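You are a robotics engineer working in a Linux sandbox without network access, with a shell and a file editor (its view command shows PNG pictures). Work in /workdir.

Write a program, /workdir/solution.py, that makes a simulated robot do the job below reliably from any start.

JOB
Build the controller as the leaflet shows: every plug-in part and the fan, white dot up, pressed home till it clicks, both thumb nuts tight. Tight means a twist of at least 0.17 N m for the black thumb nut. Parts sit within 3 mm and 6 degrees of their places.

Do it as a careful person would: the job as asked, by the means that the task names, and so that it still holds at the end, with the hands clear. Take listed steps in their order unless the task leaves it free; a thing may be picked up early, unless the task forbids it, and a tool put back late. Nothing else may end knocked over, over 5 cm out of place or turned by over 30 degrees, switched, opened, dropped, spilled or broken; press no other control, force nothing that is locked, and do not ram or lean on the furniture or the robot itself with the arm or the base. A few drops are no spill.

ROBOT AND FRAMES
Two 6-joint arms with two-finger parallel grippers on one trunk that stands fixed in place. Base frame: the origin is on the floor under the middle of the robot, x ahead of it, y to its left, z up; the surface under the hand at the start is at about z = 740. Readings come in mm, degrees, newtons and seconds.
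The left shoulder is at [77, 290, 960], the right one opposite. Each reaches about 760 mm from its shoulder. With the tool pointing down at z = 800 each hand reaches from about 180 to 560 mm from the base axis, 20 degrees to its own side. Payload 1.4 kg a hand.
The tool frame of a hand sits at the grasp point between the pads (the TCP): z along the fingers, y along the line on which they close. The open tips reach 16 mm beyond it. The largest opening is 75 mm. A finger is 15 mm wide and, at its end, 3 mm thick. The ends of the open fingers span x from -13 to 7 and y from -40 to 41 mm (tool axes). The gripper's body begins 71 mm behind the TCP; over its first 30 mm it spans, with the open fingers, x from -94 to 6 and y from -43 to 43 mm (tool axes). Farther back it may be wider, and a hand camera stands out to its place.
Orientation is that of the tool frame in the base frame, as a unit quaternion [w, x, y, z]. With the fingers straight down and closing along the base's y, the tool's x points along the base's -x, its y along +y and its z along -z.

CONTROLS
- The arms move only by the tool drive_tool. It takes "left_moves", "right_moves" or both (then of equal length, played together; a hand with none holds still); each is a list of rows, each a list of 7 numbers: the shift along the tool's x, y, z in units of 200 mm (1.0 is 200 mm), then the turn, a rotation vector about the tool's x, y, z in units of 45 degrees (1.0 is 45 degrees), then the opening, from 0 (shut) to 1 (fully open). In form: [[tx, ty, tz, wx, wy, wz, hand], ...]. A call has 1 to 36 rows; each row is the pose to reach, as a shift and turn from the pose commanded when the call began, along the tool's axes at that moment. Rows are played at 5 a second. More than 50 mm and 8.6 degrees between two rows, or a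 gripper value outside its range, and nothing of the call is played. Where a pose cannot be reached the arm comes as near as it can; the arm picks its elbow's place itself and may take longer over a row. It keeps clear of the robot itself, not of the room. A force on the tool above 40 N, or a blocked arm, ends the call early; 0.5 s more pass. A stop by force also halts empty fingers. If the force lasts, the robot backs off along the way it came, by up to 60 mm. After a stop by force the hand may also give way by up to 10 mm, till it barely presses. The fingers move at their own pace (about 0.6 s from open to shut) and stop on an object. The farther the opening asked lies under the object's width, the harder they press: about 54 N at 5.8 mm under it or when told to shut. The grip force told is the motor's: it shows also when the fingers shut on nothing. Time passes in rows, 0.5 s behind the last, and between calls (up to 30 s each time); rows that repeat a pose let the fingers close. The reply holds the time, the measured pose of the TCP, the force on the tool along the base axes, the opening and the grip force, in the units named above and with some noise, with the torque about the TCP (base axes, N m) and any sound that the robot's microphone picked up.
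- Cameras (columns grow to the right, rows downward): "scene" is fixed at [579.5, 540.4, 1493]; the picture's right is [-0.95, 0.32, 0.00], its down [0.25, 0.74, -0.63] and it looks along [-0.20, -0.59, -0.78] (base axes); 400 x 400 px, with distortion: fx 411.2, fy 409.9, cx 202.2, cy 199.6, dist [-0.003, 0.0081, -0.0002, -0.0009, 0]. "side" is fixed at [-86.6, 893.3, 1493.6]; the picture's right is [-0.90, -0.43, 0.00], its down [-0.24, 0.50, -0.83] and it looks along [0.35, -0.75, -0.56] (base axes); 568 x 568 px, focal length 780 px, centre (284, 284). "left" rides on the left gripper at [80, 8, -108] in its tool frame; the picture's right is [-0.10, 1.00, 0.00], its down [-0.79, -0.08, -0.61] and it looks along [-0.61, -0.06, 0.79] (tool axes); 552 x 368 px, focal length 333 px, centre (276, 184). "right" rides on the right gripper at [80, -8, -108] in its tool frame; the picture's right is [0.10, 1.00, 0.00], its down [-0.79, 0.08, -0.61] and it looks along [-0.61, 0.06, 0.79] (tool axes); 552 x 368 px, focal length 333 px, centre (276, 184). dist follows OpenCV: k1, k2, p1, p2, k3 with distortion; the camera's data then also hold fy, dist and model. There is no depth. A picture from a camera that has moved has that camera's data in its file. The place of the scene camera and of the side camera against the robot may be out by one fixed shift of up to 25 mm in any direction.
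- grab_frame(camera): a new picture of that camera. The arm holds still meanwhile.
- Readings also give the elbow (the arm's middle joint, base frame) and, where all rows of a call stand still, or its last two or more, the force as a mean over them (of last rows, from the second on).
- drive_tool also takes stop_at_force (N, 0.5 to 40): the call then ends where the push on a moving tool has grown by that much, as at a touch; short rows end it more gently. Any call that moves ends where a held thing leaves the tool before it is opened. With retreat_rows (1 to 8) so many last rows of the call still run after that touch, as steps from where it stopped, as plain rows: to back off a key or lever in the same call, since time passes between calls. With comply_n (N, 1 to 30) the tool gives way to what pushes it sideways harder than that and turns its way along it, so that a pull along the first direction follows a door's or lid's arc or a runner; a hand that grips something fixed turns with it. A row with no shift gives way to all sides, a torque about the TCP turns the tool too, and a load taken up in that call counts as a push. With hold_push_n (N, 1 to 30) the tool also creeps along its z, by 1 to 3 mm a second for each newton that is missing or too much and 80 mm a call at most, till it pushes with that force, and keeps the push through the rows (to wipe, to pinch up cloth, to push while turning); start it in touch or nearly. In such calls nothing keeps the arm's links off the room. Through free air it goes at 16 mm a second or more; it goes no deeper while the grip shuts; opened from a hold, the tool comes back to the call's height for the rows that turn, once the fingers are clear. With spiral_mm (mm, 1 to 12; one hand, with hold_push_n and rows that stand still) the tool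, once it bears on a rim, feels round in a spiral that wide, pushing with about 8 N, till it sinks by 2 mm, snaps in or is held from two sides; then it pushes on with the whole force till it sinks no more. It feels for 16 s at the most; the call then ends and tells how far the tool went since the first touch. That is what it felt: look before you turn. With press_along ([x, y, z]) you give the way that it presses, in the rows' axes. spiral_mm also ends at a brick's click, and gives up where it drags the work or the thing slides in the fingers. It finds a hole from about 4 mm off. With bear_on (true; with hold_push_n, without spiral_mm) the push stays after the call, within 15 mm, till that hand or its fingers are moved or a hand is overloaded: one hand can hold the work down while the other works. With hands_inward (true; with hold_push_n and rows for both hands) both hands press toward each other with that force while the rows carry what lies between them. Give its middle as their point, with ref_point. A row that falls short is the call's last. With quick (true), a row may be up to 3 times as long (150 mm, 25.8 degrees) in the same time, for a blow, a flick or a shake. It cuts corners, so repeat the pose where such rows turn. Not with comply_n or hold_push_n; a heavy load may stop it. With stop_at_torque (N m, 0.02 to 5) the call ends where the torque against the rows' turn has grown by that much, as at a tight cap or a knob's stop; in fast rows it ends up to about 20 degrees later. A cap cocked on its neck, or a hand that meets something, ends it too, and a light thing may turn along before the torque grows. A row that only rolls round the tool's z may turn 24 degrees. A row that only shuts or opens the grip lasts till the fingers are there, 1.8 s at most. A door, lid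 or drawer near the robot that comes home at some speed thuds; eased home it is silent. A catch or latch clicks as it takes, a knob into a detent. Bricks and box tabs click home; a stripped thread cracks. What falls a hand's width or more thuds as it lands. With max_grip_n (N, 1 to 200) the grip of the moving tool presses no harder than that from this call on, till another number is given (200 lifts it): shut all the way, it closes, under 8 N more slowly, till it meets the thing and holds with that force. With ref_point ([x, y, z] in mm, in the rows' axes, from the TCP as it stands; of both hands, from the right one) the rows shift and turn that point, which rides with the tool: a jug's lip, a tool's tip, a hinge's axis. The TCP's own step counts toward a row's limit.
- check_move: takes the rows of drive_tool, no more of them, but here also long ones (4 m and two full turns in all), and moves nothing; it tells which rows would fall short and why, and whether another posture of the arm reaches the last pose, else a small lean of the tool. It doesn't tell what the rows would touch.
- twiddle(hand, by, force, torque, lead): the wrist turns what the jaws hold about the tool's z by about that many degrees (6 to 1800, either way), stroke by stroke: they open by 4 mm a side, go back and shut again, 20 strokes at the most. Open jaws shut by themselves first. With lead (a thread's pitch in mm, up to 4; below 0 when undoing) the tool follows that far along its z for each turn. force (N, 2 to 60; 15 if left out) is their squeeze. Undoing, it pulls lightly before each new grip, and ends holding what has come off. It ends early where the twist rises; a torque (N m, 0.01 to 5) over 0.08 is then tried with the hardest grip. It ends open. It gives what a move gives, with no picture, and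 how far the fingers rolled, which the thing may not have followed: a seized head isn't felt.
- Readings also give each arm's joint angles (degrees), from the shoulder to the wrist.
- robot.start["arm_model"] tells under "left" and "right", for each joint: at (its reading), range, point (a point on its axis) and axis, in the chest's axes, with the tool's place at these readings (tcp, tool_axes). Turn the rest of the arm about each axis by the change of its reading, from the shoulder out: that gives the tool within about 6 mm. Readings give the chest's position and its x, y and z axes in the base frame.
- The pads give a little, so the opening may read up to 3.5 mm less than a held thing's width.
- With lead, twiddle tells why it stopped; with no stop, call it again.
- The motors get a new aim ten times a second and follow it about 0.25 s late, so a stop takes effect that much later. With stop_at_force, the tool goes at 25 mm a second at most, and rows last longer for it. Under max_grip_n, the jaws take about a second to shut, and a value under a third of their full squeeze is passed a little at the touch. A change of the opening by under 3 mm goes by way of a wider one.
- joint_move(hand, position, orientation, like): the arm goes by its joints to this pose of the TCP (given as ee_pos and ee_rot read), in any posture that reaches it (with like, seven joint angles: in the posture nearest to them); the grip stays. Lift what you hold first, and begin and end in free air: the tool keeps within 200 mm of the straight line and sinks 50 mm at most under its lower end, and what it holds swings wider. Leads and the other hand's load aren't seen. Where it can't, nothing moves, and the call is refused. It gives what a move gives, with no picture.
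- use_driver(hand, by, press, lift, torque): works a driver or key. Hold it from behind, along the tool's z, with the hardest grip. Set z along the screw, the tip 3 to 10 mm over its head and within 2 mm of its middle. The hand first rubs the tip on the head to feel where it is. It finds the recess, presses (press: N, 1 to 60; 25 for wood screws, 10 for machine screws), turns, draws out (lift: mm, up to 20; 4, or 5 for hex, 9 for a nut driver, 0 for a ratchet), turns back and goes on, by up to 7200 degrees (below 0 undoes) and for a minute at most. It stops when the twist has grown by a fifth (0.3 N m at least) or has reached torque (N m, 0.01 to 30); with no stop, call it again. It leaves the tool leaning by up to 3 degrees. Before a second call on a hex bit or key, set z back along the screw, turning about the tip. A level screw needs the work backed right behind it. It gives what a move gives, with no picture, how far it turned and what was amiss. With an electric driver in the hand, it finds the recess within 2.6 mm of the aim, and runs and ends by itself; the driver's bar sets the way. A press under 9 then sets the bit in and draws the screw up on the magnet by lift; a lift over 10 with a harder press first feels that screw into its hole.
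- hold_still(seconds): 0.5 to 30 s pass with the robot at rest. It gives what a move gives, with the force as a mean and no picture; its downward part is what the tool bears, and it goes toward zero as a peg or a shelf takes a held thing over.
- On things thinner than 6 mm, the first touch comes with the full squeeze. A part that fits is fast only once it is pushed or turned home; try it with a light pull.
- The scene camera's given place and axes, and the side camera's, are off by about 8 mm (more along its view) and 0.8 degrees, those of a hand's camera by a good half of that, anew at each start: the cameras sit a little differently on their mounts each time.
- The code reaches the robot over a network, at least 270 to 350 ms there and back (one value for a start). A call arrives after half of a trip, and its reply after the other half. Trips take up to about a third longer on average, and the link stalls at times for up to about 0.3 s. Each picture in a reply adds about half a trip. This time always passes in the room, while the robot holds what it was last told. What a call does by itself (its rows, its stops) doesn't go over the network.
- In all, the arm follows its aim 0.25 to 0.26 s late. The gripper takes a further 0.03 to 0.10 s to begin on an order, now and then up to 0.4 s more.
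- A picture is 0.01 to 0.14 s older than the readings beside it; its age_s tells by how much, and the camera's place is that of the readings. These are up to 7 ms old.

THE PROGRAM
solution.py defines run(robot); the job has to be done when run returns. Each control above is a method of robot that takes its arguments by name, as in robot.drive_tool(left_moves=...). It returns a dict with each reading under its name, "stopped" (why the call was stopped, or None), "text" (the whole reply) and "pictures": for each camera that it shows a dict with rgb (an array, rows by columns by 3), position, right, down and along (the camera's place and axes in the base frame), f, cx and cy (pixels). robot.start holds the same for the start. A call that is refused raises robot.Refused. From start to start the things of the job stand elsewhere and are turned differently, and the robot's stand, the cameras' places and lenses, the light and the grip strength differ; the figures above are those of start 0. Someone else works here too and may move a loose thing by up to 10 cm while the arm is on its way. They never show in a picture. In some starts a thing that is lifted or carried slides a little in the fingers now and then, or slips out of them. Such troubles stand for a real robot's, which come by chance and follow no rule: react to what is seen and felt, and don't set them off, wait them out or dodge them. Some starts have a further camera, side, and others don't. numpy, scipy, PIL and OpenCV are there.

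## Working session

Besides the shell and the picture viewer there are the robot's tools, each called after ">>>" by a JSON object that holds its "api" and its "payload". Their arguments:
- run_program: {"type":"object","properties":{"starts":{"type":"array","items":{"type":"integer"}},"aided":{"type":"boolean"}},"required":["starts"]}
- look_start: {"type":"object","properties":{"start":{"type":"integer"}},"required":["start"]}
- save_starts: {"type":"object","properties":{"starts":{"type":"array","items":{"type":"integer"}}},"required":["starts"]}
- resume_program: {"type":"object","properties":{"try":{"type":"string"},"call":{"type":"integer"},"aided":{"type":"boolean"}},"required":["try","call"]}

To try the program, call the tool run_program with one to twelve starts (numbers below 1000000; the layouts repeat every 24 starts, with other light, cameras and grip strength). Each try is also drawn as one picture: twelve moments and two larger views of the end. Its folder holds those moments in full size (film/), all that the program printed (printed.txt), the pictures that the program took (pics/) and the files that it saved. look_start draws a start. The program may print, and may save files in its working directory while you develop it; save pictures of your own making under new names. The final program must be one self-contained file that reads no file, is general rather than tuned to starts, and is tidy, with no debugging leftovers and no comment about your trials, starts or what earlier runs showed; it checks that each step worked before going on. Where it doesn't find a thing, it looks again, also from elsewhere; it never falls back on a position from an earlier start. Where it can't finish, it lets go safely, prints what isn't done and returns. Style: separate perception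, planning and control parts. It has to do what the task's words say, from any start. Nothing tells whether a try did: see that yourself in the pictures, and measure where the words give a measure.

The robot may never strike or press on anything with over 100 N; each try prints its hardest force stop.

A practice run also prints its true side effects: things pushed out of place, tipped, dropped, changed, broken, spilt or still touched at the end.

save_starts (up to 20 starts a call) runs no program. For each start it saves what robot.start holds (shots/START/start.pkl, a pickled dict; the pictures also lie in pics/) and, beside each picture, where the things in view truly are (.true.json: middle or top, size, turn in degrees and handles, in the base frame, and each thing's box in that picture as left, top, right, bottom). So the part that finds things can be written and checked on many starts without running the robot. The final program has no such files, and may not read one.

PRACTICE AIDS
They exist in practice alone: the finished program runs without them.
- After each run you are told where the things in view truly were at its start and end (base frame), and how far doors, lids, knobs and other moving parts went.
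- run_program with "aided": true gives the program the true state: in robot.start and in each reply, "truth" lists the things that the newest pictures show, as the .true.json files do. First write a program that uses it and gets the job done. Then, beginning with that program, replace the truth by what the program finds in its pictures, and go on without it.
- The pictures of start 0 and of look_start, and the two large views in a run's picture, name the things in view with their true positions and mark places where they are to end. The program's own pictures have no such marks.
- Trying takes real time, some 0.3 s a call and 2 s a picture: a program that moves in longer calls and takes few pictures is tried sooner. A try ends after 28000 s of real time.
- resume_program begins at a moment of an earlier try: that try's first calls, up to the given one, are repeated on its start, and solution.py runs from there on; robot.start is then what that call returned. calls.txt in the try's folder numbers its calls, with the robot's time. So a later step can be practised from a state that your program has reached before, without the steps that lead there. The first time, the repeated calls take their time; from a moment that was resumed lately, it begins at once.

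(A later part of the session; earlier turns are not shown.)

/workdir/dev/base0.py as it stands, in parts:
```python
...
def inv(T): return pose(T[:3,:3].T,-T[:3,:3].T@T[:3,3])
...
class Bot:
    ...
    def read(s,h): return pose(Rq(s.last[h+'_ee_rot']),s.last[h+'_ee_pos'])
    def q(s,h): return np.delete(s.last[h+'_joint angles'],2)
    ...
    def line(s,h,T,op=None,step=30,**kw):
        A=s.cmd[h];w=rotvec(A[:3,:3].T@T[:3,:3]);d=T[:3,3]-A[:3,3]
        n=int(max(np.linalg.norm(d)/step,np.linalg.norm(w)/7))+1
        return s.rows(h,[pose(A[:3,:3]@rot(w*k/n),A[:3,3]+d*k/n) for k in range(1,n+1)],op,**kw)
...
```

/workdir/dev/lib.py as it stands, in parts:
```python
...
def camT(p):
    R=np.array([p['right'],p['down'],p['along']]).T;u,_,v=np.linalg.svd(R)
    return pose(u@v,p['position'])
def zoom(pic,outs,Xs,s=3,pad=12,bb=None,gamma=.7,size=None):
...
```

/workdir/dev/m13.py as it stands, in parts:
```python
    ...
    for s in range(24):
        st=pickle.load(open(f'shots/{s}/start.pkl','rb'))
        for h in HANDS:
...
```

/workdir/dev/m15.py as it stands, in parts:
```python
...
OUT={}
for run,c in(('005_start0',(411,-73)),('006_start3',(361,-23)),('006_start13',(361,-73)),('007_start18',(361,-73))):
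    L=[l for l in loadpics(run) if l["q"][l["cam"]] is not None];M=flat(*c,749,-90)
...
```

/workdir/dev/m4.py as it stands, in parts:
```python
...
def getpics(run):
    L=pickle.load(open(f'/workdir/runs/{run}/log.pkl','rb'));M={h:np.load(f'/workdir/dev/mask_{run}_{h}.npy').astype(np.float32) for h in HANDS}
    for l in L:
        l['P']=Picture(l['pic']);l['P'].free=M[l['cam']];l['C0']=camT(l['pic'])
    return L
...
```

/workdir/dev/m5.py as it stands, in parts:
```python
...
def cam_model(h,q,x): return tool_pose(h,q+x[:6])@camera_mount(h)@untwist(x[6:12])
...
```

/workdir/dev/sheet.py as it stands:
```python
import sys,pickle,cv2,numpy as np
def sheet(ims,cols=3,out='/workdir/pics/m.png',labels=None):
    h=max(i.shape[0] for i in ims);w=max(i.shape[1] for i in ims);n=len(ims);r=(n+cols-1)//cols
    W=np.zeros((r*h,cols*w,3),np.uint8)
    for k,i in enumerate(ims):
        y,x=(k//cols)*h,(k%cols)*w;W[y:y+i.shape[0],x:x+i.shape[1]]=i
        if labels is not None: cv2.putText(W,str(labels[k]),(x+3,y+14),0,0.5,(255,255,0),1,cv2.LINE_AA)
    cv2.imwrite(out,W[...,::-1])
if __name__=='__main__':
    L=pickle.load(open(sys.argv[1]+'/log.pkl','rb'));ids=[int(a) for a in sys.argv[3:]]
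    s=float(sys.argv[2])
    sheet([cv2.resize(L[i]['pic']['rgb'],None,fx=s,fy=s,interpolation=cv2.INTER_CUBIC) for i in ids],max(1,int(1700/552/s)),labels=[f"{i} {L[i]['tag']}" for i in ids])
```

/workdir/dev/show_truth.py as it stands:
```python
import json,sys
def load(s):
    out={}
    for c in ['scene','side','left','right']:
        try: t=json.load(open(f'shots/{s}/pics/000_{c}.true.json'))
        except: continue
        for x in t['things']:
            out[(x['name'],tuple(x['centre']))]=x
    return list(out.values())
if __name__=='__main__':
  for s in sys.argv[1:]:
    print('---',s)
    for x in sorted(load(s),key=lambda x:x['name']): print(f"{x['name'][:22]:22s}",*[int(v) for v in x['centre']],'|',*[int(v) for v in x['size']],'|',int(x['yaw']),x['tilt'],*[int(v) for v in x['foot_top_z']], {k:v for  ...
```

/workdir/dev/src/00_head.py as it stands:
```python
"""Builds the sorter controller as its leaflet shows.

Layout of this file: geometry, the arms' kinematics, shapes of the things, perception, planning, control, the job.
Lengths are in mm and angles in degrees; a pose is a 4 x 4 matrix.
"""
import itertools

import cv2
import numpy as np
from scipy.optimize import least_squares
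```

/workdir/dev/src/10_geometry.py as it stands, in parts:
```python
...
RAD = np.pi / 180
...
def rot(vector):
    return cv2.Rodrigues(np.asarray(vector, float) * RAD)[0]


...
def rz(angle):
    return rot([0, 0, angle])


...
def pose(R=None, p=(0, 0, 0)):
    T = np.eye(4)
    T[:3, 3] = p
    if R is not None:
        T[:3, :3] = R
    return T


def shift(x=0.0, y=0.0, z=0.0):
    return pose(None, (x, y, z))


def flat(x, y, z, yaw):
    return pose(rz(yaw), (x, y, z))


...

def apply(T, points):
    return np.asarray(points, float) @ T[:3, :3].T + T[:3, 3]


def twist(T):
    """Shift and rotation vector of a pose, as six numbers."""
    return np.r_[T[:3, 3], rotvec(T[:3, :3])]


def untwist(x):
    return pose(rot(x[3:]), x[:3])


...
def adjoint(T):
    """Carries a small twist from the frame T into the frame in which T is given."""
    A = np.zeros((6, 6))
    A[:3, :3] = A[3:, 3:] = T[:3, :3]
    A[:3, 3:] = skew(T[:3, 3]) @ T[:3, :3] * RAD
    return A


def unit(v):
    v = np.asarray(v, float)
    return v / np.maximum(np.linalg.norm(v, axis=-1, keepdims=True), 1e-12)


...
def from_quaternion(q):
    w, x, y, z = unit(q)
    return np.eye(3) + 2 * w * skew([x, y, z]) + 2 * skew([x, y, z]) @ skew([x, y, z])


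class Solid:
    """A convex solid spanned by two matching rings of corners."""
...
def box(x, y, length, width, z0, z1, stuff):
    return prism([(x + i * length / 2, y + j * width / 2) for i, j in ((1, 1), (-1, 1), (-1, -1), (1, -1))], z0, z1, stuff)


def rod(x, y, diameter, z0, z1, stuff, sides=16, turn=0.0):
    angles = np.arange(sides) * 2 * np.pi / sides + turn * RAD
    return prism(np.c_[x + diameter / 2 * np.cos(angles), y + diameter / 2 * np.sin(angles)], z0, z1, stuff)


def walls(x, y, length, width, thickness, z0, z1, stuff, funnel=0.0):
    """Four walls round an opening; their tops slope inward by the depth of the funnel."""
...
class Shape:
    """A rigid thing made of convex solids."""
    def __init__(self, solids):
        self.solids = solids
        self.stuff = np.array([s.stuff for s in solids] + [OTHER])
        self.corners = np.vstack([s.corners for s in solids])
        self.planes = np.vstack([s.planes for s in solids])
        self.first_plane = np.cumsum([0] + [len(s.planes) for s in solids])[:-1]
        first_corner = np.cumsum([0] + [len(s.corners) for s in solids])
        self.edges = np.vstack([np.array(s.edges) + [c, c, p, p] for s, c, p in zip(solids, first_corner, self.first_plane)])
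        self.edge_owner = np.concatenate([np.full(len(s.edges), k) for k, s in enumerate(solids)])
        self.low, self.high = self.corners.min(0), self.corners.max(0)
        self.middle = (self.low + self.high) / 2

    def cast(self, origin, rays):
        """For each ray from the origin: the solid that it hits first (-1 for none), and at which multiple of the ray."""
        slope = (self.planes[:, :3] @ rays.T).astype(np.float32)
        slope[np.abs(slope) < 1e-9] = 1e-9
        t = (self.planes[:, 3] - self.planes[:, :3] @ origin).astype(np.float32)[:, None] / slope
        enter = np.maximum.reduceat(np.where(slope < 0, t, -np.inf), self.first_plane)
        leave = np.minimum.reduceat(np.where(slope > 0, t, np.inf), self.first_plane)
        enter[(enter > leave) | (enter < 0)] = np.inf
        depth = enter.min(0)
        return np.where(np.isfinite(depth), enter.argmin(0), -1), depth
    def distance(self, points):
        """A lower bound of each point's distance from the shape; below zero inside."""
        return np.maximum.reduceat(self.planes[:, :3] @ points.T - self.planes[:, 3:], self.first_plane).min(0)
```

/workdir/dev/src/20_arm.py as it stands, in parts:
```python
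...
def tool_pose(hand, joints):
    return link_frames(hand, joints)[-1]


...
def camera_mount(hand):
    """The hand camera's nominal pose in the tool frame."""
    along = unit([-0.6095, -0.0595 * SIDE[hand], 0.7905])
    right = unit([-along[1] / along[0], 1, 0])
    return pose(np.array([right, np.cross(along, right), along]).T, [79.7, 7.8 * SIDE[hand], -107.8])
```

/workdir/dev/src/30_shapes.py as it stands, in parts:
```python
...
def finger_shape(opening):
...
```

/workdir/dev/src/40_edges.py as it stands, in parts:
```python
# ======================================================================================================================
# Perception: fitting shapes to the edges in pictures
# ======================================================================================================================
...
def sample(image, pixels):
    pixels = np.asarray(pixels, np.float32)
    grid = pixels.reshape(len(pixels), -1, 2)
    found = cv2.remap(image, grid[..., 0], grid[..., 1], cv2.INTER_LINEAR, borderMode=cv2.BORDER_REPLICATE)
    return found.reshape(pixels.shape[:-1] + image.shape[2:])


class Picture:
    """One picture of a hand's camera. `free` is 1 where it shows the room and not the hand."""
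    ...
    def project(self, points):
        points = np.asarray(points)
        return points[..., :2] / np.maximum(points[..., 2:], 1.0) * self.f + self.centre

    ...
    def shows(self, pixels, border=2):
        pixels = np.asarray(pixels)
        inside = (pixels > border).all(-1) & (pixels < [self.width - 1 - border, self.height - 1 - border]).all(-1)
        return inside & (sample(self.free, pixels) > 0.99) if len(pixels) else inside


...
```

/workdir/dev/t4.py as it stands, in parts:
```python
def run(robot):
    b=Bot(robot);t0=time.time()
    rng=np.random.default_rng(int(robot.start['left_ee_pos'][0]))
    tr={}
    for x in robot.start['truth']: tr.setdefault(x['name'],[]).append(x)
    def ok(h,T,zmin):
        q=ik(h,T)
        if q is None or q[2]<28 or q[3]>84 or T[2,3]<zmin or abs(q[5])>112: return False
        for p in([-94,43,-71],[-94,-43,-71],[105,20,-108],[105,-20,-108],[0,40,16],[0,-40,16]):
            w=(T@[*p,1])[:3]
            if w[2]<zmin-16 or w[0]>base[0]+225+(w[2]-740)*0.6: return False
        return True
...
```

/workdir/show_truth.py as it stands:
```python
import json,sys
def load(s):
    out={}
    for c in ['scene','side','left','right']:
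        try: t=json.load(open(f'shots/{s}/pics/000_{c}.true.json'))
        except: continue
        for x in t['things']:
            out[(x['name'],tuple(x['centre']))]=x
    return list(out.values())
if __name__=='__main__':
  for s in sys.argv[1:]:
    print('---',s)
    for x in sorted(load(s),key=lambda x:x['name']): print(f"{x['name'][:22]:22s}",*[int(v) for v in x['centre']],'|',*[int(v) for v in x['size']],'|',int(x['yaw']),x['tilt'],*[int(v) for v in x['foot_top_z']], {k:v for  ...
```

View /workdir/pics/m.png

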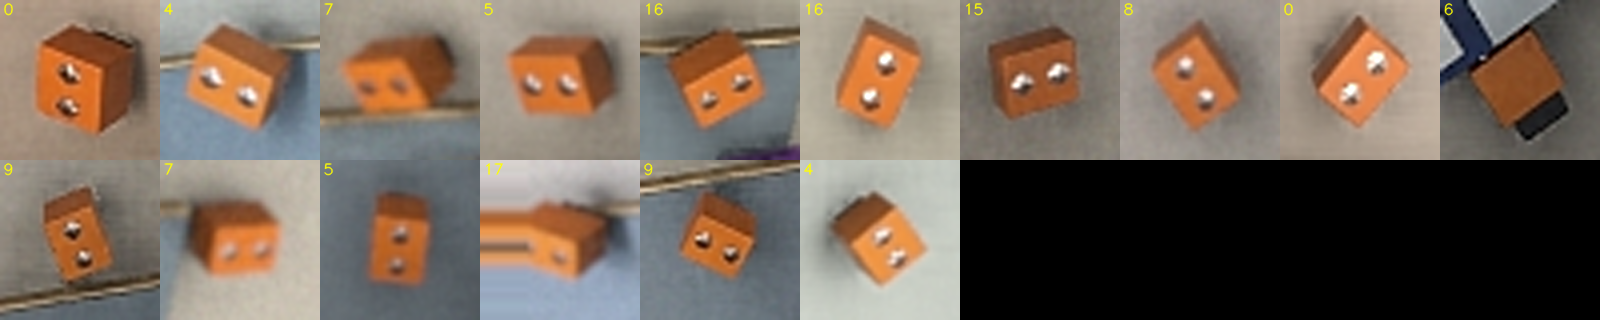

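```bash
cd /workdir; rm -f pics/m.png; cat > dev/v1.py <<'E'
from m5 import *
from m6 import multi
L=[l for l in pickle.load(open('runs/008_start3/log.pkl','rb')) if l['tag']=='gripper'];cal=pickle.load(open('dev/cal0.pkl','rb'))
print(len(L));ims=[]
for l in L:
    P=Picture(l['pic']);C=cam_model('left',l['q']['left'],cal['006_start3','left']);T=tool_pose('right',l['q']['right']+cal['006_start3','right'][:6])
    X=inv(C)@T;print(inv(X)[:3,3])
    im=cv2.resize((255*(P.rgb/255)**.5).astype(np.uint8),None,fx=2,fy=2,interpolation=cv2.INTER_CUBIC)
    S=finger_shape(75);u=(P.project(apply(X,S.corners))+.5)*2-.5
    for a,b,_,_ in S.edges: cv2.line(im,tuple(int(v) for v in u[a]),tuple(int(v) for v in u[b]),(255,255,0),1)
    B=Shape([box(-44,0,100,86,-101,-71,BLACK),box(80,-8,30,30,-130,-100,BLACK)]);u2=(P.project(apply(X,B.corners))+.5)*2-.5
    for a,b,_,_ in B.edges: cv2.line(im,tuple(int(v) for v in u2[a]),tuple(int(v) for v in u2[b]),(255,0,0),1)
    c=np.vstack([u,u2]).mean(0);ims.append(cv2.getRectSubPix(im,(540,440),tuple(c)))
sheet(ims[:6],3)
E
python3 dev/v1.py
```

```text
8
[ -19.41  320.52 -126.74]
[ 36.73 333.18 -98.33]
[-320.36  -11.32 -132.75]
[-334.14   42.74 -104.95]
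[-320.15  -12.72 -131.4 ]
[-335.3    43.87 -105.5 ]
[-240.46  215.53 -129.74]
[-210.33  263.82 -101.91]
```

View /workdir/pics/m.png

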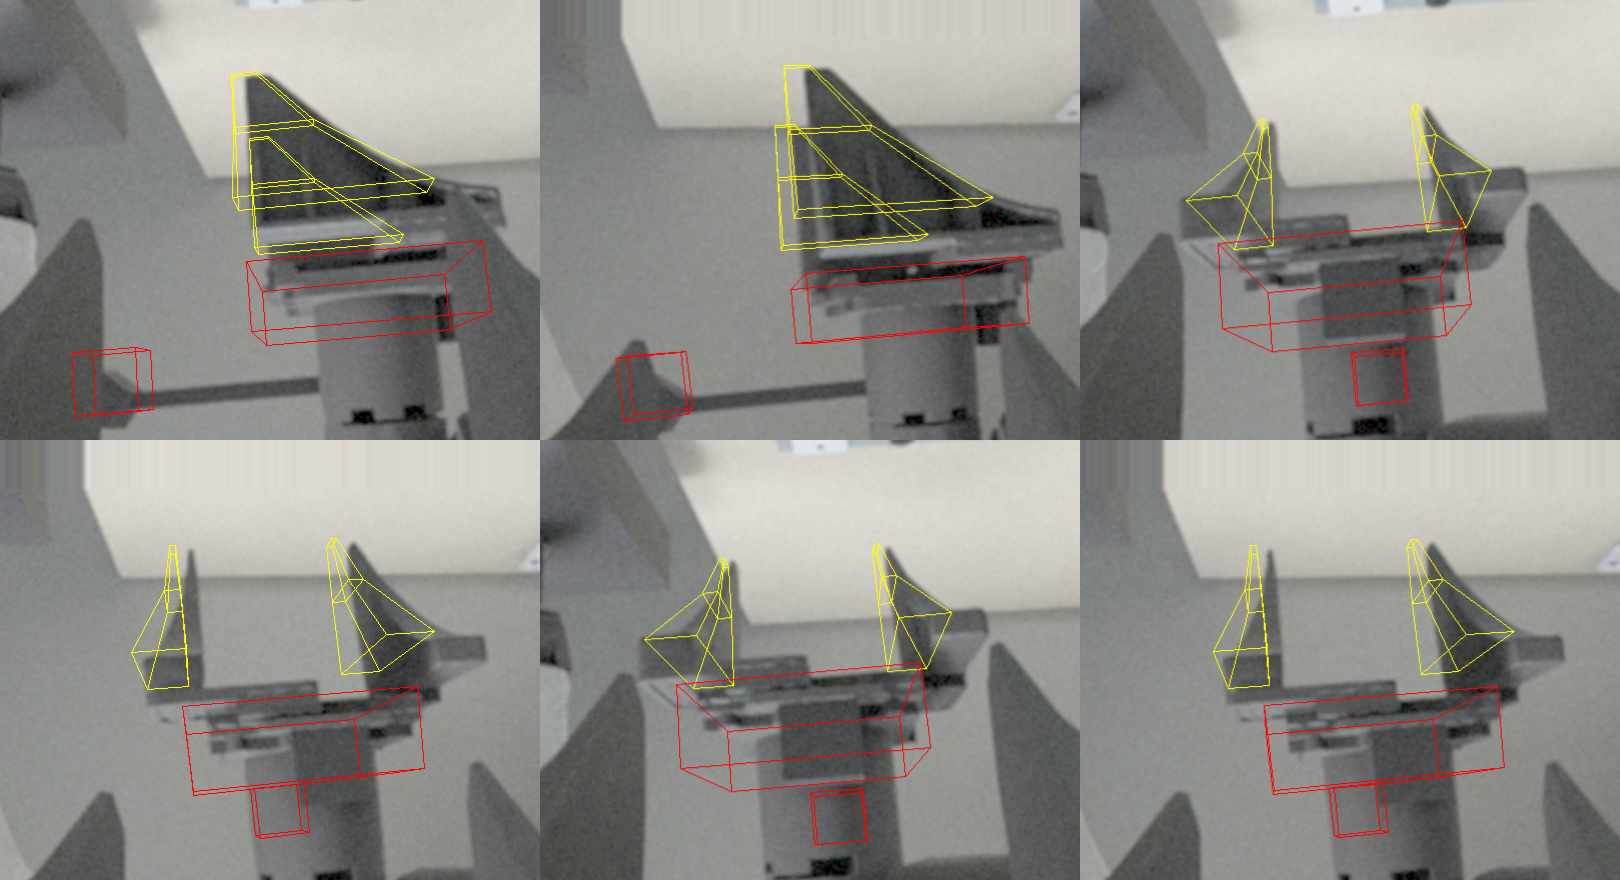

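```bash
cd /workdir; rm -f pics/m.png; cat > dev/v1.py <<'E'
from m8 import *
for s in (0,7,13):
    st=pickle.load(open(f'shots/{s}/start.pkl','rb'))
    for h in HANDS:
        T=pose(from_quaternion(st[h+'_ee_rot']),st[h+'_ee_pos']);p=st['pictures'][h]
        print(s,h,twist(inv(camera_mount(h))@inv(T)@camT(p)))
print(st['left_ee_rot'],st['left_ee_pos'],st['left_joint angles'],p['position'],p['right'],list(st.keys()))
cal=pickle.load(open('dev/cal0.pkl','rb'))
ims=[]
for run,c in(('006_start3',(361,-23)),('006_start13',(361,-73))):
    L=getpics(run);M=flat(*c,749,-90);xs,ys=np.meshgrid(np.arange(-520,520,1.25),np.arange(440,-260,-1.25));pts=apply(M,np.stack([xs,ys,0*xs],-1));A=[]
    for l in L:
        C=cam_model(l['cam'],l['q'][l['cam']],cal[run,l['cam']]);q=apply(inv(C),pts);u=l['P'].project(q);ok=l['P'].shows(u)&(q[...,2]>50)
        A.append(np.where(ok[...,None],sample(l['P'].rgb,u),np.nan).astype(np.float32))
    im=np.nan_to_num(np.nanmedian(A,0)).astype(np.uint8)
    for x in range(-500,501,100): cv2.line(im,(int((x+520)/1.25),0),(int((x+520)/1.25),8),(255,0,0));cv2.putText(im,str(x),(int((x+520)/1.25)-10,20),0,.35,(255,0,0))
    for y in range(-200,401,100): cv2.line(im,(0,int((440-y)/1.25)),(8,int((440-y)/1.25)),(255,0,0));cv2.putText(im,str(y),(10,int((440-y)/1.25)+3),0,.35,(255,0,0))
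    ims.append(im)
sheet(ims,2)
E
python3 dev/v1.py 2>&1 | grep -v Warn
```

```text
  im=np.nan_to_num(np.nanmedian(A,0)).astype(np.uint8)
0 left [-0.33  0.26 -0.36  0.12 -0.04  0.1 ]
0 right [-0.32  0.26  0.45  0.16 -0.03  0.1 ]
7 left [-0.07  0.89 -0.26  0.1  -0.12 -0.06]
7 right [ 0.18  0.33  0.67  0.07 -0.02 -0.03]
13 left [-0.01  1.08 -0.13  0.11  0.09  0.02]
13 right [ 0.89 -0.05  0.61  0.03  0.05  0.07]
[0.0, 0.002, 1.0, -0.004] [310.5, 121.8, 966.5] [31.1, 15.7, 0.0, 89.7, 74.4, 89.7, 30.8] [ 217.4 -160.3 1126.3] [-0.1   0.99  0.01] ['stopped', 'text', 'clock', 'left_ee_pos', 'left_ee_rot', 'left_wrist_force', 'left_ft_torque', 'left_grip_width', 'left_finger_force', 'left_joint angles', 'left_elbow', 'right_ee_pos', 'right_ee_rot', 'right_wrist_force', 'right_ft_torque', 'right_grip_width', 'right_finger_force', 'right_joint angles', 'right_elbow', 'chest position', 'chest axes', 'pictures', 'arm_model']
```

View /workdir/pics/m.png

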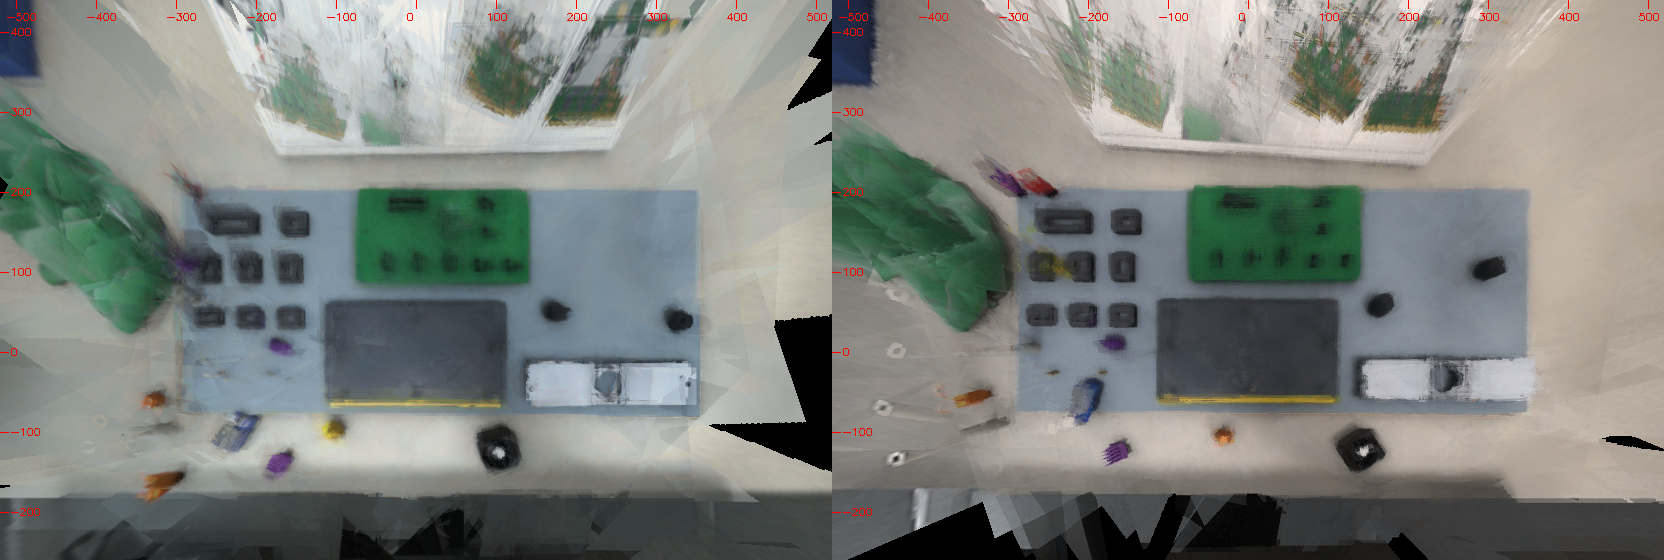

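```bash
cd /workdir; cat > dev/v1.py <<'E'
from lib import *
np.set_printoptions(precision=3)
for run in('006_start3','006_start13'):
  L=pickle.load(open(f'runs/{run}/log.pkl','rb'))
  for h in HANDS:
    D=np.array([twist(inv(camera_mount(h))@inv(l['T'][h])@camT(l['pic'])) for l in L if l['cam']==h]);print(run,h,D.mean(0),D.std(0))
    D=np.array([twist(inv(camera_mount(h))@inv(tool_pose(h,l['q'][h]))@camT(l['pic'])) for l in L if l['cam']==h]);print('   q',D.mean(0),D.std(0))
    D=np.array([twist(inv(l['cmd'][h])@l['T'][h]) for l in L if l['cam']==h]);print('   track',D.mean(0),D.std(0))
print(L[0]['pic']['right'],L[0]['pic']['position'])
E
python3 dev/v1.py; sed -n 1,200p dev/t3.py | head -5; cat runs/008_start3/calls.txt | head -8
```

```text
006_start3 left [ 0.1    0.49  -0.432  0.046 -0.063  0.061] [0.425 0.344 0.301 0.056 0.053 0.06 ]
   q [ 0.087  0.577 -0.432  0.03  -0.044  0.039] [0.47  0.293 0.37  0.051 0.043 0.061]
   track [-0.292 -0.07  -0.729  0.004 -0.041  0.034] [1.05  0.893 1.087 0.221 0.31  0.291]
006_start3 right [-0.267 -0.396  0.536  0.027 -0.012  0.029] [0.55  0.46  0.34  0.057 0.049 0.042]
   q [-0.215 -0.358  0.526  0.031  0.001  0.022] [0.499 0.462 0.365 0.05  0.056 0.046]
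   track [ 1.358 -0.216 -6.18   0.027  0.032  0.142] [ 3.738  1.012 14.381  0.223  0.307  0.269]
006_start13 left [ 0.282  0.49  -0.478  0.035 -0.001 -0.036] [0.366 0.44  0.332 0.074 0.048 0.036]
   q [ 0.291  0.462 -0.53   0.068  0.001 -0.039] [0.335 0.442 0.4   0.064 0.066 0.043]
   track [ 0.197 -0.068 -0.378  0.052  0.129 -0.005] [0.716 0.691 1.083 0.198 0.311 0.308]
006_start13 right [ 0.349 -0.362  0.482  0.059  0.004 -0.04 ] [0.6   0.449 0.358 0.056 0.073 0.073]
   q [ 0.335 -0.289  0.508  0.053  0.022 -0.017] [0.664 0.405 0.369 0.057 0.067 0.076]
   track [-0.132  0.034 -2.209  0.015  0.033  0.102] [1.328 0.562 4.366 0.267 0.321 0.267]
[-0.823  0.566 -0.051] [ 380.1 -270.   907.2]
def run(robot):
    b=Bot(robot);t0=time.time()
    rng=np.random.default_rng(int(robot.start['left_ee_pos'][0]))
    tr={}
    for x in robot.start['truth']: tr.setdefault(x['name'],[]).append(x)
1 3.6 s drive_tool
2 6.6 s drive_tool
3 7.0 s grab_frame
4 8.3 s drive_tool
5 8.6 s grab_frame
6 13.5 s drive_tool
7 13.8 s grab_frame
8 17.6 s drive_tool
```

```bash
cd /workdir/dev; cp -r src src_old; python3 - <<'E'
import re
g=open('src/10_geometry.py').read()
g=g.replace('''def flat(x, y, z, yaw):''','''def about(R, point):
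    """A rotation about a point."""
    return pose(R, point - R @ point)


def flat(x, y, z, yaw):''')
g=g.replace('''def apply(T, points):
    return np.asarray(points, float) @ T[:3, :3].T + T[:3, 3]
''','''def apply(T, points):
    return np.asarray(points, float) @ T[:3, :3].T + T[:3, 3]


def apply_each(poses, points):
    """The points as each of a stack of poses carries them."""
    return points @ poses[:, :3, :3].transpose(0, 2, 1) + poses[:, None, :3, 3]
''')
g=g.replace('''def unit(v):''','''def spread(*sigmas, frame=None):
    """The covariance of a twist with these standard deviations; `frame` is the rotation into the axes they refer to."""
    R = np.kron(np.eye(2), np.eye(3) if frame is None else frame[:3, :3])
    return R.T @ np.diag(np.square(sigmas, dtype=float)) @ R


def unit(v):''')
g=g.replace('''        self.middle = (self.low + self.high) / 2
''','''        self.middle = (self.low + self.high) / 2
        self.radius = np.linalg.norm(self.high - self.middle)

    @functools.cached_property
    def points(self):
        """Points along all edges, a few millimetres apart."""
        a, b = self.corners[self.edges[:, 0]], self.corners[self.edges[:, 1]]
        step = np.clip(self.radius / 30, 2.5, 6)
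        points = np.vstack([self.corners] + [np.linspace(p, q, int(np.linalg.norm(q - p) / step) + 2) for p, q in zip(a, b)])
        return points[np.unique(np.round(points / step), axis=0, return_index=True)[1]]
''')
g=g.replace('''        return np.maximum.reduceat(self.planes[:, :3] @ points.T - self.planes[:, 3:], self.first_plane).min(0)
''','''        planes, listed = self.planes.astype(np.float32), points.reshape(-1, 3).astype(np.float32)
        least = np.full(len(listed), np.inf, np.float32)
        for some in np.split(planes, self.first_plane[1:]):
            np.minimum(least, (some[:, :3] @ listed.T - some[:, 3:]).max(0), out=least)
        return least.reshape(points.shape[:-1])
''')
open('src/10_geometry.py','w').write(g)
h=open('src/00_head.py').read().replace('import itertools','import functools\nimport itertools').replace('from scipy.optimize import least_squares\n','')
open('src/00_head.py','w').write(h)
E
cat > src/20_arm.py <<'E'
# ======================================================================================================================
# The arms' kinematics
# ======================================================================================================================

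HANDS = ('left', 'right')
SIDE = {'left': 1, 'right': -1}
DOWN = np.diag([-1.0, 1.0, -1.0])
SHOULDER = {hand: np.array([60, 300 * SIDE[hand], 960.0]) for hand in HANDS}
SQUARE_POSTURE = np.array([0, 0, 90, 90, 90, 0.0])
JOINT_LOW = np.array([-100, -70, 27, -84, 12, -113.0])
JOINT_HIGH = np.array([110, 110, 160, 84, 168, 113.0])
WRIST_IN_TOOL = np.array([-44.0, 0.0, -166.3])
UPPER_ARM, FOREARM, WRIST_LINK = 264.0, np.array([245.0, 0.0, 60.0]), 74.0
FULL_OPENING = 75.0


def joint_axes(hand):
    s = SIDE[hand]
    return np.array([[0, 0, -s], [0, 1, 0], [0, 1, 0], [0, 1, 0], [s, 0, 0], [0, 0, s]], float)


def link_frames(hand, joints):
    """The frames behind the six joints, and last the tool's."""
    offsets = (SHOULDER[hand], [20, 0, 0], [0, 0, UPPER_ARM], FOREARM, [0, 0, -WRIST_LINK], [0, 0, 0])
    T, frames = np.eye(4), []
    for axis, offset, angle in zip(joint_axes(hand), offsets, joints - SQUARE_POSTURE):
        T = T @ pose(rot(axis * angle), offset)
        frames.append(T)
    return frames + [T @ pose(DOWN, -DOWN @ WRIST_IN_TOOL)]


def tool_pose(hand, joints):
    return link_frames(hand, joints)[-1]


def joints_for(hand, T):
    """The joint angles (elbow up) that put the tool at a pose, or at each of a stack; the arm is straight if it is too far."""
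    s, M = SIDE[hand], T[..., :3, :3] @ DOWN
    wrist = T[..., :3, 3] + T[..., :3, :3] @ WRIST_IN_TOOL - SHOULDER[hand]
    heading = np.arctan2(wrist[..., 1], wrist[..., 0])
    cos, sin = np.cos(heading)[..., None], np.sin(heading)[..., None]
    ahead, across = cos * M[..., 0, :] + sin * M[..., 1, :], cos * M[..., 1, :] - sin * M[..., 0, :]
    pitch = np.arctan2(ahead[..., 2], M[..., 2, 2])
    swing, roll = np.arcsin(np.clip(-across[..., 2], -1, 1)), np.arctan2(across[..., 0], across[..., 1])
    out = np.hypot(wrist[..., 0], wrist[..., 1]) - 20 + WRIST_LINK * np.sin(pitch)
    rise = wrist[..., 2] + WRIST_LINK * np.cos(pitch)
    span, forearm = np.hypot(out, rise), np.linalg.norm(FOREARM)
    shoulder = np.arctan2(out, rise) - np.arccos(np.clip((UPPER_ARM ** 2 + span ** 2 - forearm ** 2) / (2 * UPPER_ARM * span), -1, 1))
    elbow = np.arccos(np.clip((span ** 2 - UPPER_ARM ** 2 - forearm ** 2) / (2 * UPPER_ARM * forearm), -1, 1))
    elbow = elbow - np.arctan2(FOREARM[0], FOREARM[2])
    return SQUARE_POSTURE + np.stack([-s * heading, shoulder, elbow, pitch - shoulder - elbow, s * swing, s * roll], -1) / RAD


def strain(joints):
    """Near 0 for an easy posture, about 1 at a joint's limit, infinite beyond it."""
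    room = np.minimum(joints - JOINT_LOW, JOINT_HIGH - joints)
    return np.where(room.min(-1) >= 0, np.exp(-np.maximum(room, 0) / [10, 10, 14, 7, 10, 8]).sum(-1), np.inf)


def camera_mount(hand):
    """The hand camera's nominal pose in the tool frame."""
    along = unit([-0.6095, -0.0595 * SIDE[hand], 0.7905])
    right = unit([-along[1] / along[0], 1, 0])
    return pose(np.array([right, np.cross(along, right), along]).T, [79.7, 7.8 * SIDE[hand], -107.8])


class ArmModel:
    """Tells where a hand truly is at given joint readings.

    Its errors: six lasting joint offsets, six that pass with the posture, a twist of the shoulder and one of the hand."""

    SIGMAS = np.array([2.0] * 6 + [0.2] * 6 + [2, 2, 2, 0.4, 0.4, 0.4] + [1.2, 1.2, 1.2, 0.3, 0.3, 0.3])
    PASSING = slice(6, 12)

    def __init__(self, hand):
        self.hand = hand
        self.errors = np.zeros(len(self.SIGMAS))
        self.eye = camera_mount(hand)

    def terms(self):
        lasting, passing, shoulder, wrist = self.errors.reshape(4, 6)
        return shift(*SHOULDER[self.hand]) @ untwist(shoulder) @ shift(*-SHOULDER[self.hand]), lasting + passing, untwist(wrist)

    def true_pose(self, joints):
        stand, offsets, wrist = self.terms()
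        return stand @ tool_pose(self.hand, joints + offsets) @ wrist

    def joints_for(self, T):
        stand, offsets, wrist = self.terms()
        joints = joints_for(self.hand, inv(stand) @ T @ inv(wrist))
        return np.where(joints[..., 2:3] > 14, joints - offsets, 0.0)

    def jacobian(self, joints):
        """The tool's twist, in its own frame, for a change of each error."""
        *frames, tool = link_frames(self.hand, joints + self.terms()[1])
        turns = np.array([adjoint(inv(tool) @ frame)[:, 3:] @ axis for frame, axis in zip(frames, joint_axes(self.hand))]).T
        return np.hstack([turns, turns, adjoint(inv(tool) @ shift(*SHOULDER[self.hand])), np.eye(6)])


E
cat > src/30_shapes.py <<'E'
# ======================================================================================================================
# The things and the hand
# ======================================================================================================================

OTHER, GREEN, BLACK, GREY, METAL, WHITE, YELLOW, ORANGE, RED, PURPLE, BLUE, HOLE, MIRROR = range(13)

TABLE_TOP, MAT_THICKNESS, REST_HEIGHT = 740.0, 9.0, 8.0
PLUGS = {'processor': (42, 8), 'driver': (8, 16), 'fuse': (14, 4.4), 'relay': (13, 9), 'terminal': (12, 8)}
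# The sockets on the board, in the leaflet's order.
SOCKETS = [('processor', -44, 34.3), ('driver', -66, -32), ('driver', -30, -32), ('driver', 6, -32),
           ('fuse', 54, 2.1), ('relay', 52, 36.3), ('terminal', 44, -36), ('terminal', 80, -36)]
PLUG_HEIGHT, SOCKET_HEIGHT, FRAME_HEIGHT = 6.5, 7.0, 6.0
POSTS = [(92, 6), (-92, 6)]
BASE_THICKNESS, POST_TOP, STANDOFF = 6.8, 71.5, 9.2
BOARD_THICKNESS, BRIDGE_THICKNESS = 1.6, 3.0
SPACER_LENGTH, NUT_HEIGHT = 44.0, 14.0


def dot(x, y, diameter, z, stuff, facing=1):
    return rod(x, y, diameter, z, z + 0.02 * facing, stuff, 12 if diameter < 12 else 24)


def board_solids():
    solids = [box(0, 0, 203.5, 111.6, -BOARD_THICKNESS, 0, GREEN), box(10, 10, 26, 26, 0, 20, MIRROR)]
    for kind, x, y in SOCKETS:
        solids += walls(x, y, PLUGS[kind][0] + 5.45, PLUGS[kind][1] + 5.45, 2.2, 0, SOCKET_HEIGHT, BLACK, 0.75)
    return solids + [dot(x, y, 6.9, 0, HOLE) for x, y in POSTS]


def base_solids():
    solids = [box(0, 0, 216, 126, -BASE_THICKNESS, 0, GREY), box(0, -60.25, 216.05, 5.95, -4.5, 0.8, YELLOW)]
    solids += [rod(x, y, 7.8, 0, STANDOFF, METAL, 6, 30) for x in (-88.2, 0, 88.2) for y in (-47.2, 47.2)]
    solids += [rod(x, y, 11.6, 0, STANDOFF, METAL, 6, 30) for x, y in POSTS]
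    return solids + [rod(x, y, 5.9, STANDOFF, POST_TOP - 1, METAL, 12) for x, y in POSTS]


def bridge_solids():
    solids = [box(0, 0, 204, 50, -BRIDGE_THICKNESS, 0, WHITE), dot(0, 0, 33.8, 0, OTHER)]
    return solids + [dot(x, 0, 7, 0, HOLE) for x, _ in POSTS] + walls(0, 0, 46.5, 46.5, 2.8, 0, FRAME_HEIGHT, WHITE, 0.8)


def holder_solids():
    """The empty holders that are fixed on the mat."""
    places = [('fuse', -50, -60), ('terminal', 0, -60), ('terminal', 50, -60), ('driver', -50, 0), ('driver', 0, 0),
              ('driver', 50, 0), ('processor', -20, 55), ('relay', 55, 55)]
    return [wall for kind, x, y in places
            for wall in walls(x, y, PLUGS[kind][0] + 17.5, PLUGS[kind][1] + 17.5, 8.25, 0, 6, BLACK, 0.75)]


def plug_in(kind, *solids):
    return [box(0, 0, *PLUGS[kind], 0, PLUG_HEIGHT, BLACK), *solids]


def tube(diameter, bore, length, stuff, sides):
    return [rod(0, 0, diameter, 0, length, stuff, sides), dot(0, 0, bore, length, HOLE), dot(0, 0, bore, 0, HOLE, -1)]


class Kind:
    """A sort of thing. It looks the same in `turns` turns about its z.

    Each of `holds` names a block that the fingers may pinch: (axes to close along, x, y, length, width, bottom, top)."""

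    def __init__(self, name, solids, count=1, turns=1, holds=(), colour=None):
        self.name, self.shape, self.count, self.holds, self.colour = name, Shape(solids), count, holds, colour
        self.symmetries = np.array([pose(rz(360 * k / turns)) for k in range(turns)])
        self.round = turns > 4
        self.large = self.shape.radius > 60


KINDS = {kind.name: kind for kind in (
    Kind('holders', holder_solids()),
    Kind('base', base_solids()),
    Kind('board', board_solids(), holds=[('xy', 10, 10, 26, 26, 0, 20)]),
    Kind('bridge', bridge_solids(), turns=2, holds=[('x', 0, 0, 46.5, 30, 0, FRAME_HEIGHT), ('y', 0, 0, 24, 50, -BRIDGE_THICKNESS, 0)]),
    Kind('processor', plug_in('processor', box(0, 0, 52, 22, PLUG_HEIGHT, 8.1, BLUE), box(6.5, 0, 30, 16, 8.1, 17.6, METAL),
                              box(-19.5, 0, 11.5, 11.5, 8.1, 17, METAL)),
         holds=[('y', 1, 0, 19, 16, 8.1, 17.6), ('y', 0, 0, 16, 22, PLUG_HEIGHT, 8.1), ('x', 0, 0, 52, 16, PLUG_HEIGHT, 8.1)], colour=BLUE),
    Kind('driver', plug_in('driver', box(0, 0, 16, 22, PLUG_HEIGHT, 8.1, PURPLE),
                           *[box(0, 4.2 * k, 13.7, 1.5, 8.1, 19.3, PURPLE) for k in range(-2, 3)]),
         3, 2, [('xy', 0, 0, 13.7, 18.3, 8.1, 19.3), ('xy', 0, 0, 16, 22, PLUG_HEIGHT, 8.1)], PURPLE),
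    Kind('fuse', plug_in('fuse', box(0, 0, 19, 6, PLUG_HEIGHT, 19.6, RED)), 1, 2, [('xy', 0, 0, 19, 6, PLUG_HEIGHT, 19.6)], RED),
    Kind('relay', plug_in('relay', box(0, 0, 19, 15.5, PLUG_HEIGHT, 22, YELLOW)), 1, 2, [('xy', 0, 0, 19, 15.5, PLUG_HEIGHT, 22)], YELLOW),
    Kind('terminal', plug_in('terminal', box(0, 0, 16, 12.3, PLUG_HEIGHT, 21.6, ORANGE)),
         2, 2, [('xy', 0, 0, 16, 12.3, PLUG_HEIGHT, 21.6)], ORANGE),
    Kind('spacer', tube(14, 7, SPACER_LENGTH, WHITE, 20), 2, 24, [('y', 0, 0, 2, 14, 20, SPACER_LENGTH)], WHITE),
    Kind('nut', tube(24.5, 6, NUT_HEIGHT, BLACK, 24), 2, 24, [('y', 0, 0, 4, 24.5, 0, NUT_HEIGHT)], BLACK),
    Kind('fan', [box(0, 0, 40, 40, 0, 20, BLACK), dot(0, 0, 17, 20, WHITE)], 1, 4, [('y', 0, 0, 24, 40, 0, 20)], BLACK))}

# Sections through a finger, from its tip: z, x from and to, y from and to (counted from half the opening).
FINGER = ((16, -4.5, 6.5, 0.15, 2.8), (-11.2, -28.1, 7.2, 0.5, 7.4), (-47, -74, 8.2, 1.7, 21.8), (-53, -96, 8.2, 1.7, 25),
          (-67, -98, 8.2, 1.7, 25))


def finger_solids(opening, play=0.0, sections=FINGER):
    """Both fingers, with the room that they sweep when each opens by `play` more."""
    solids = []
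    for s in (1, -1):
        rings = [[(x, s * (opening / 2 + y), z) for x, y in ((x0, y0), (x1, y0), (x1, y1 + play), (x0, y1 + play))]
                 for z, x0, x1, y0, y1 in sections]
        solids += [Solid(a, b, BLACK) for a, b in zip(rings, rings[1:])]
    return solids


@functools.lru_cache(None)
def hand_shape(opening, play=0.0):
    """Fingers, gripper body, wrist, and the camera with its bracket."""
    camera = [(91, -99.5), (106, -118.5), (84, -136), (-10, -128), (-10, -116), (69, -114)]
    return Shape(finger_solids(opening, play) + [box(-44, 0, 104, 100, -101, -60, BLACK), rod(-44, 0, 70, -200, -101, BLACK, 8),
                                                 Solid(*[[(x, y, z) for x, z in camera[:3] + camera[5:]] for y in (-23, 23)], BLACK),
                                                 box(30, 0, 80, 24, -128, -116, BLACK)])


E
python3 - <<'E'
s=open('/workdir/dev/src/30_shapes.py').read()
s=s.replace("camera = [(91, -99.5), (106, -118.5), (84, -136), (-10, -128), (-10, -116), (69, -114)]","camera = [(91, -99.5), (106, -118.5), (84, -136), (69, -116.5)]").replace("camera[:3] + camera[5:]","camera")
open('/workdir/dev/src/30_shapes.py','w').write(s)
E
```

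```text
(no output)
```

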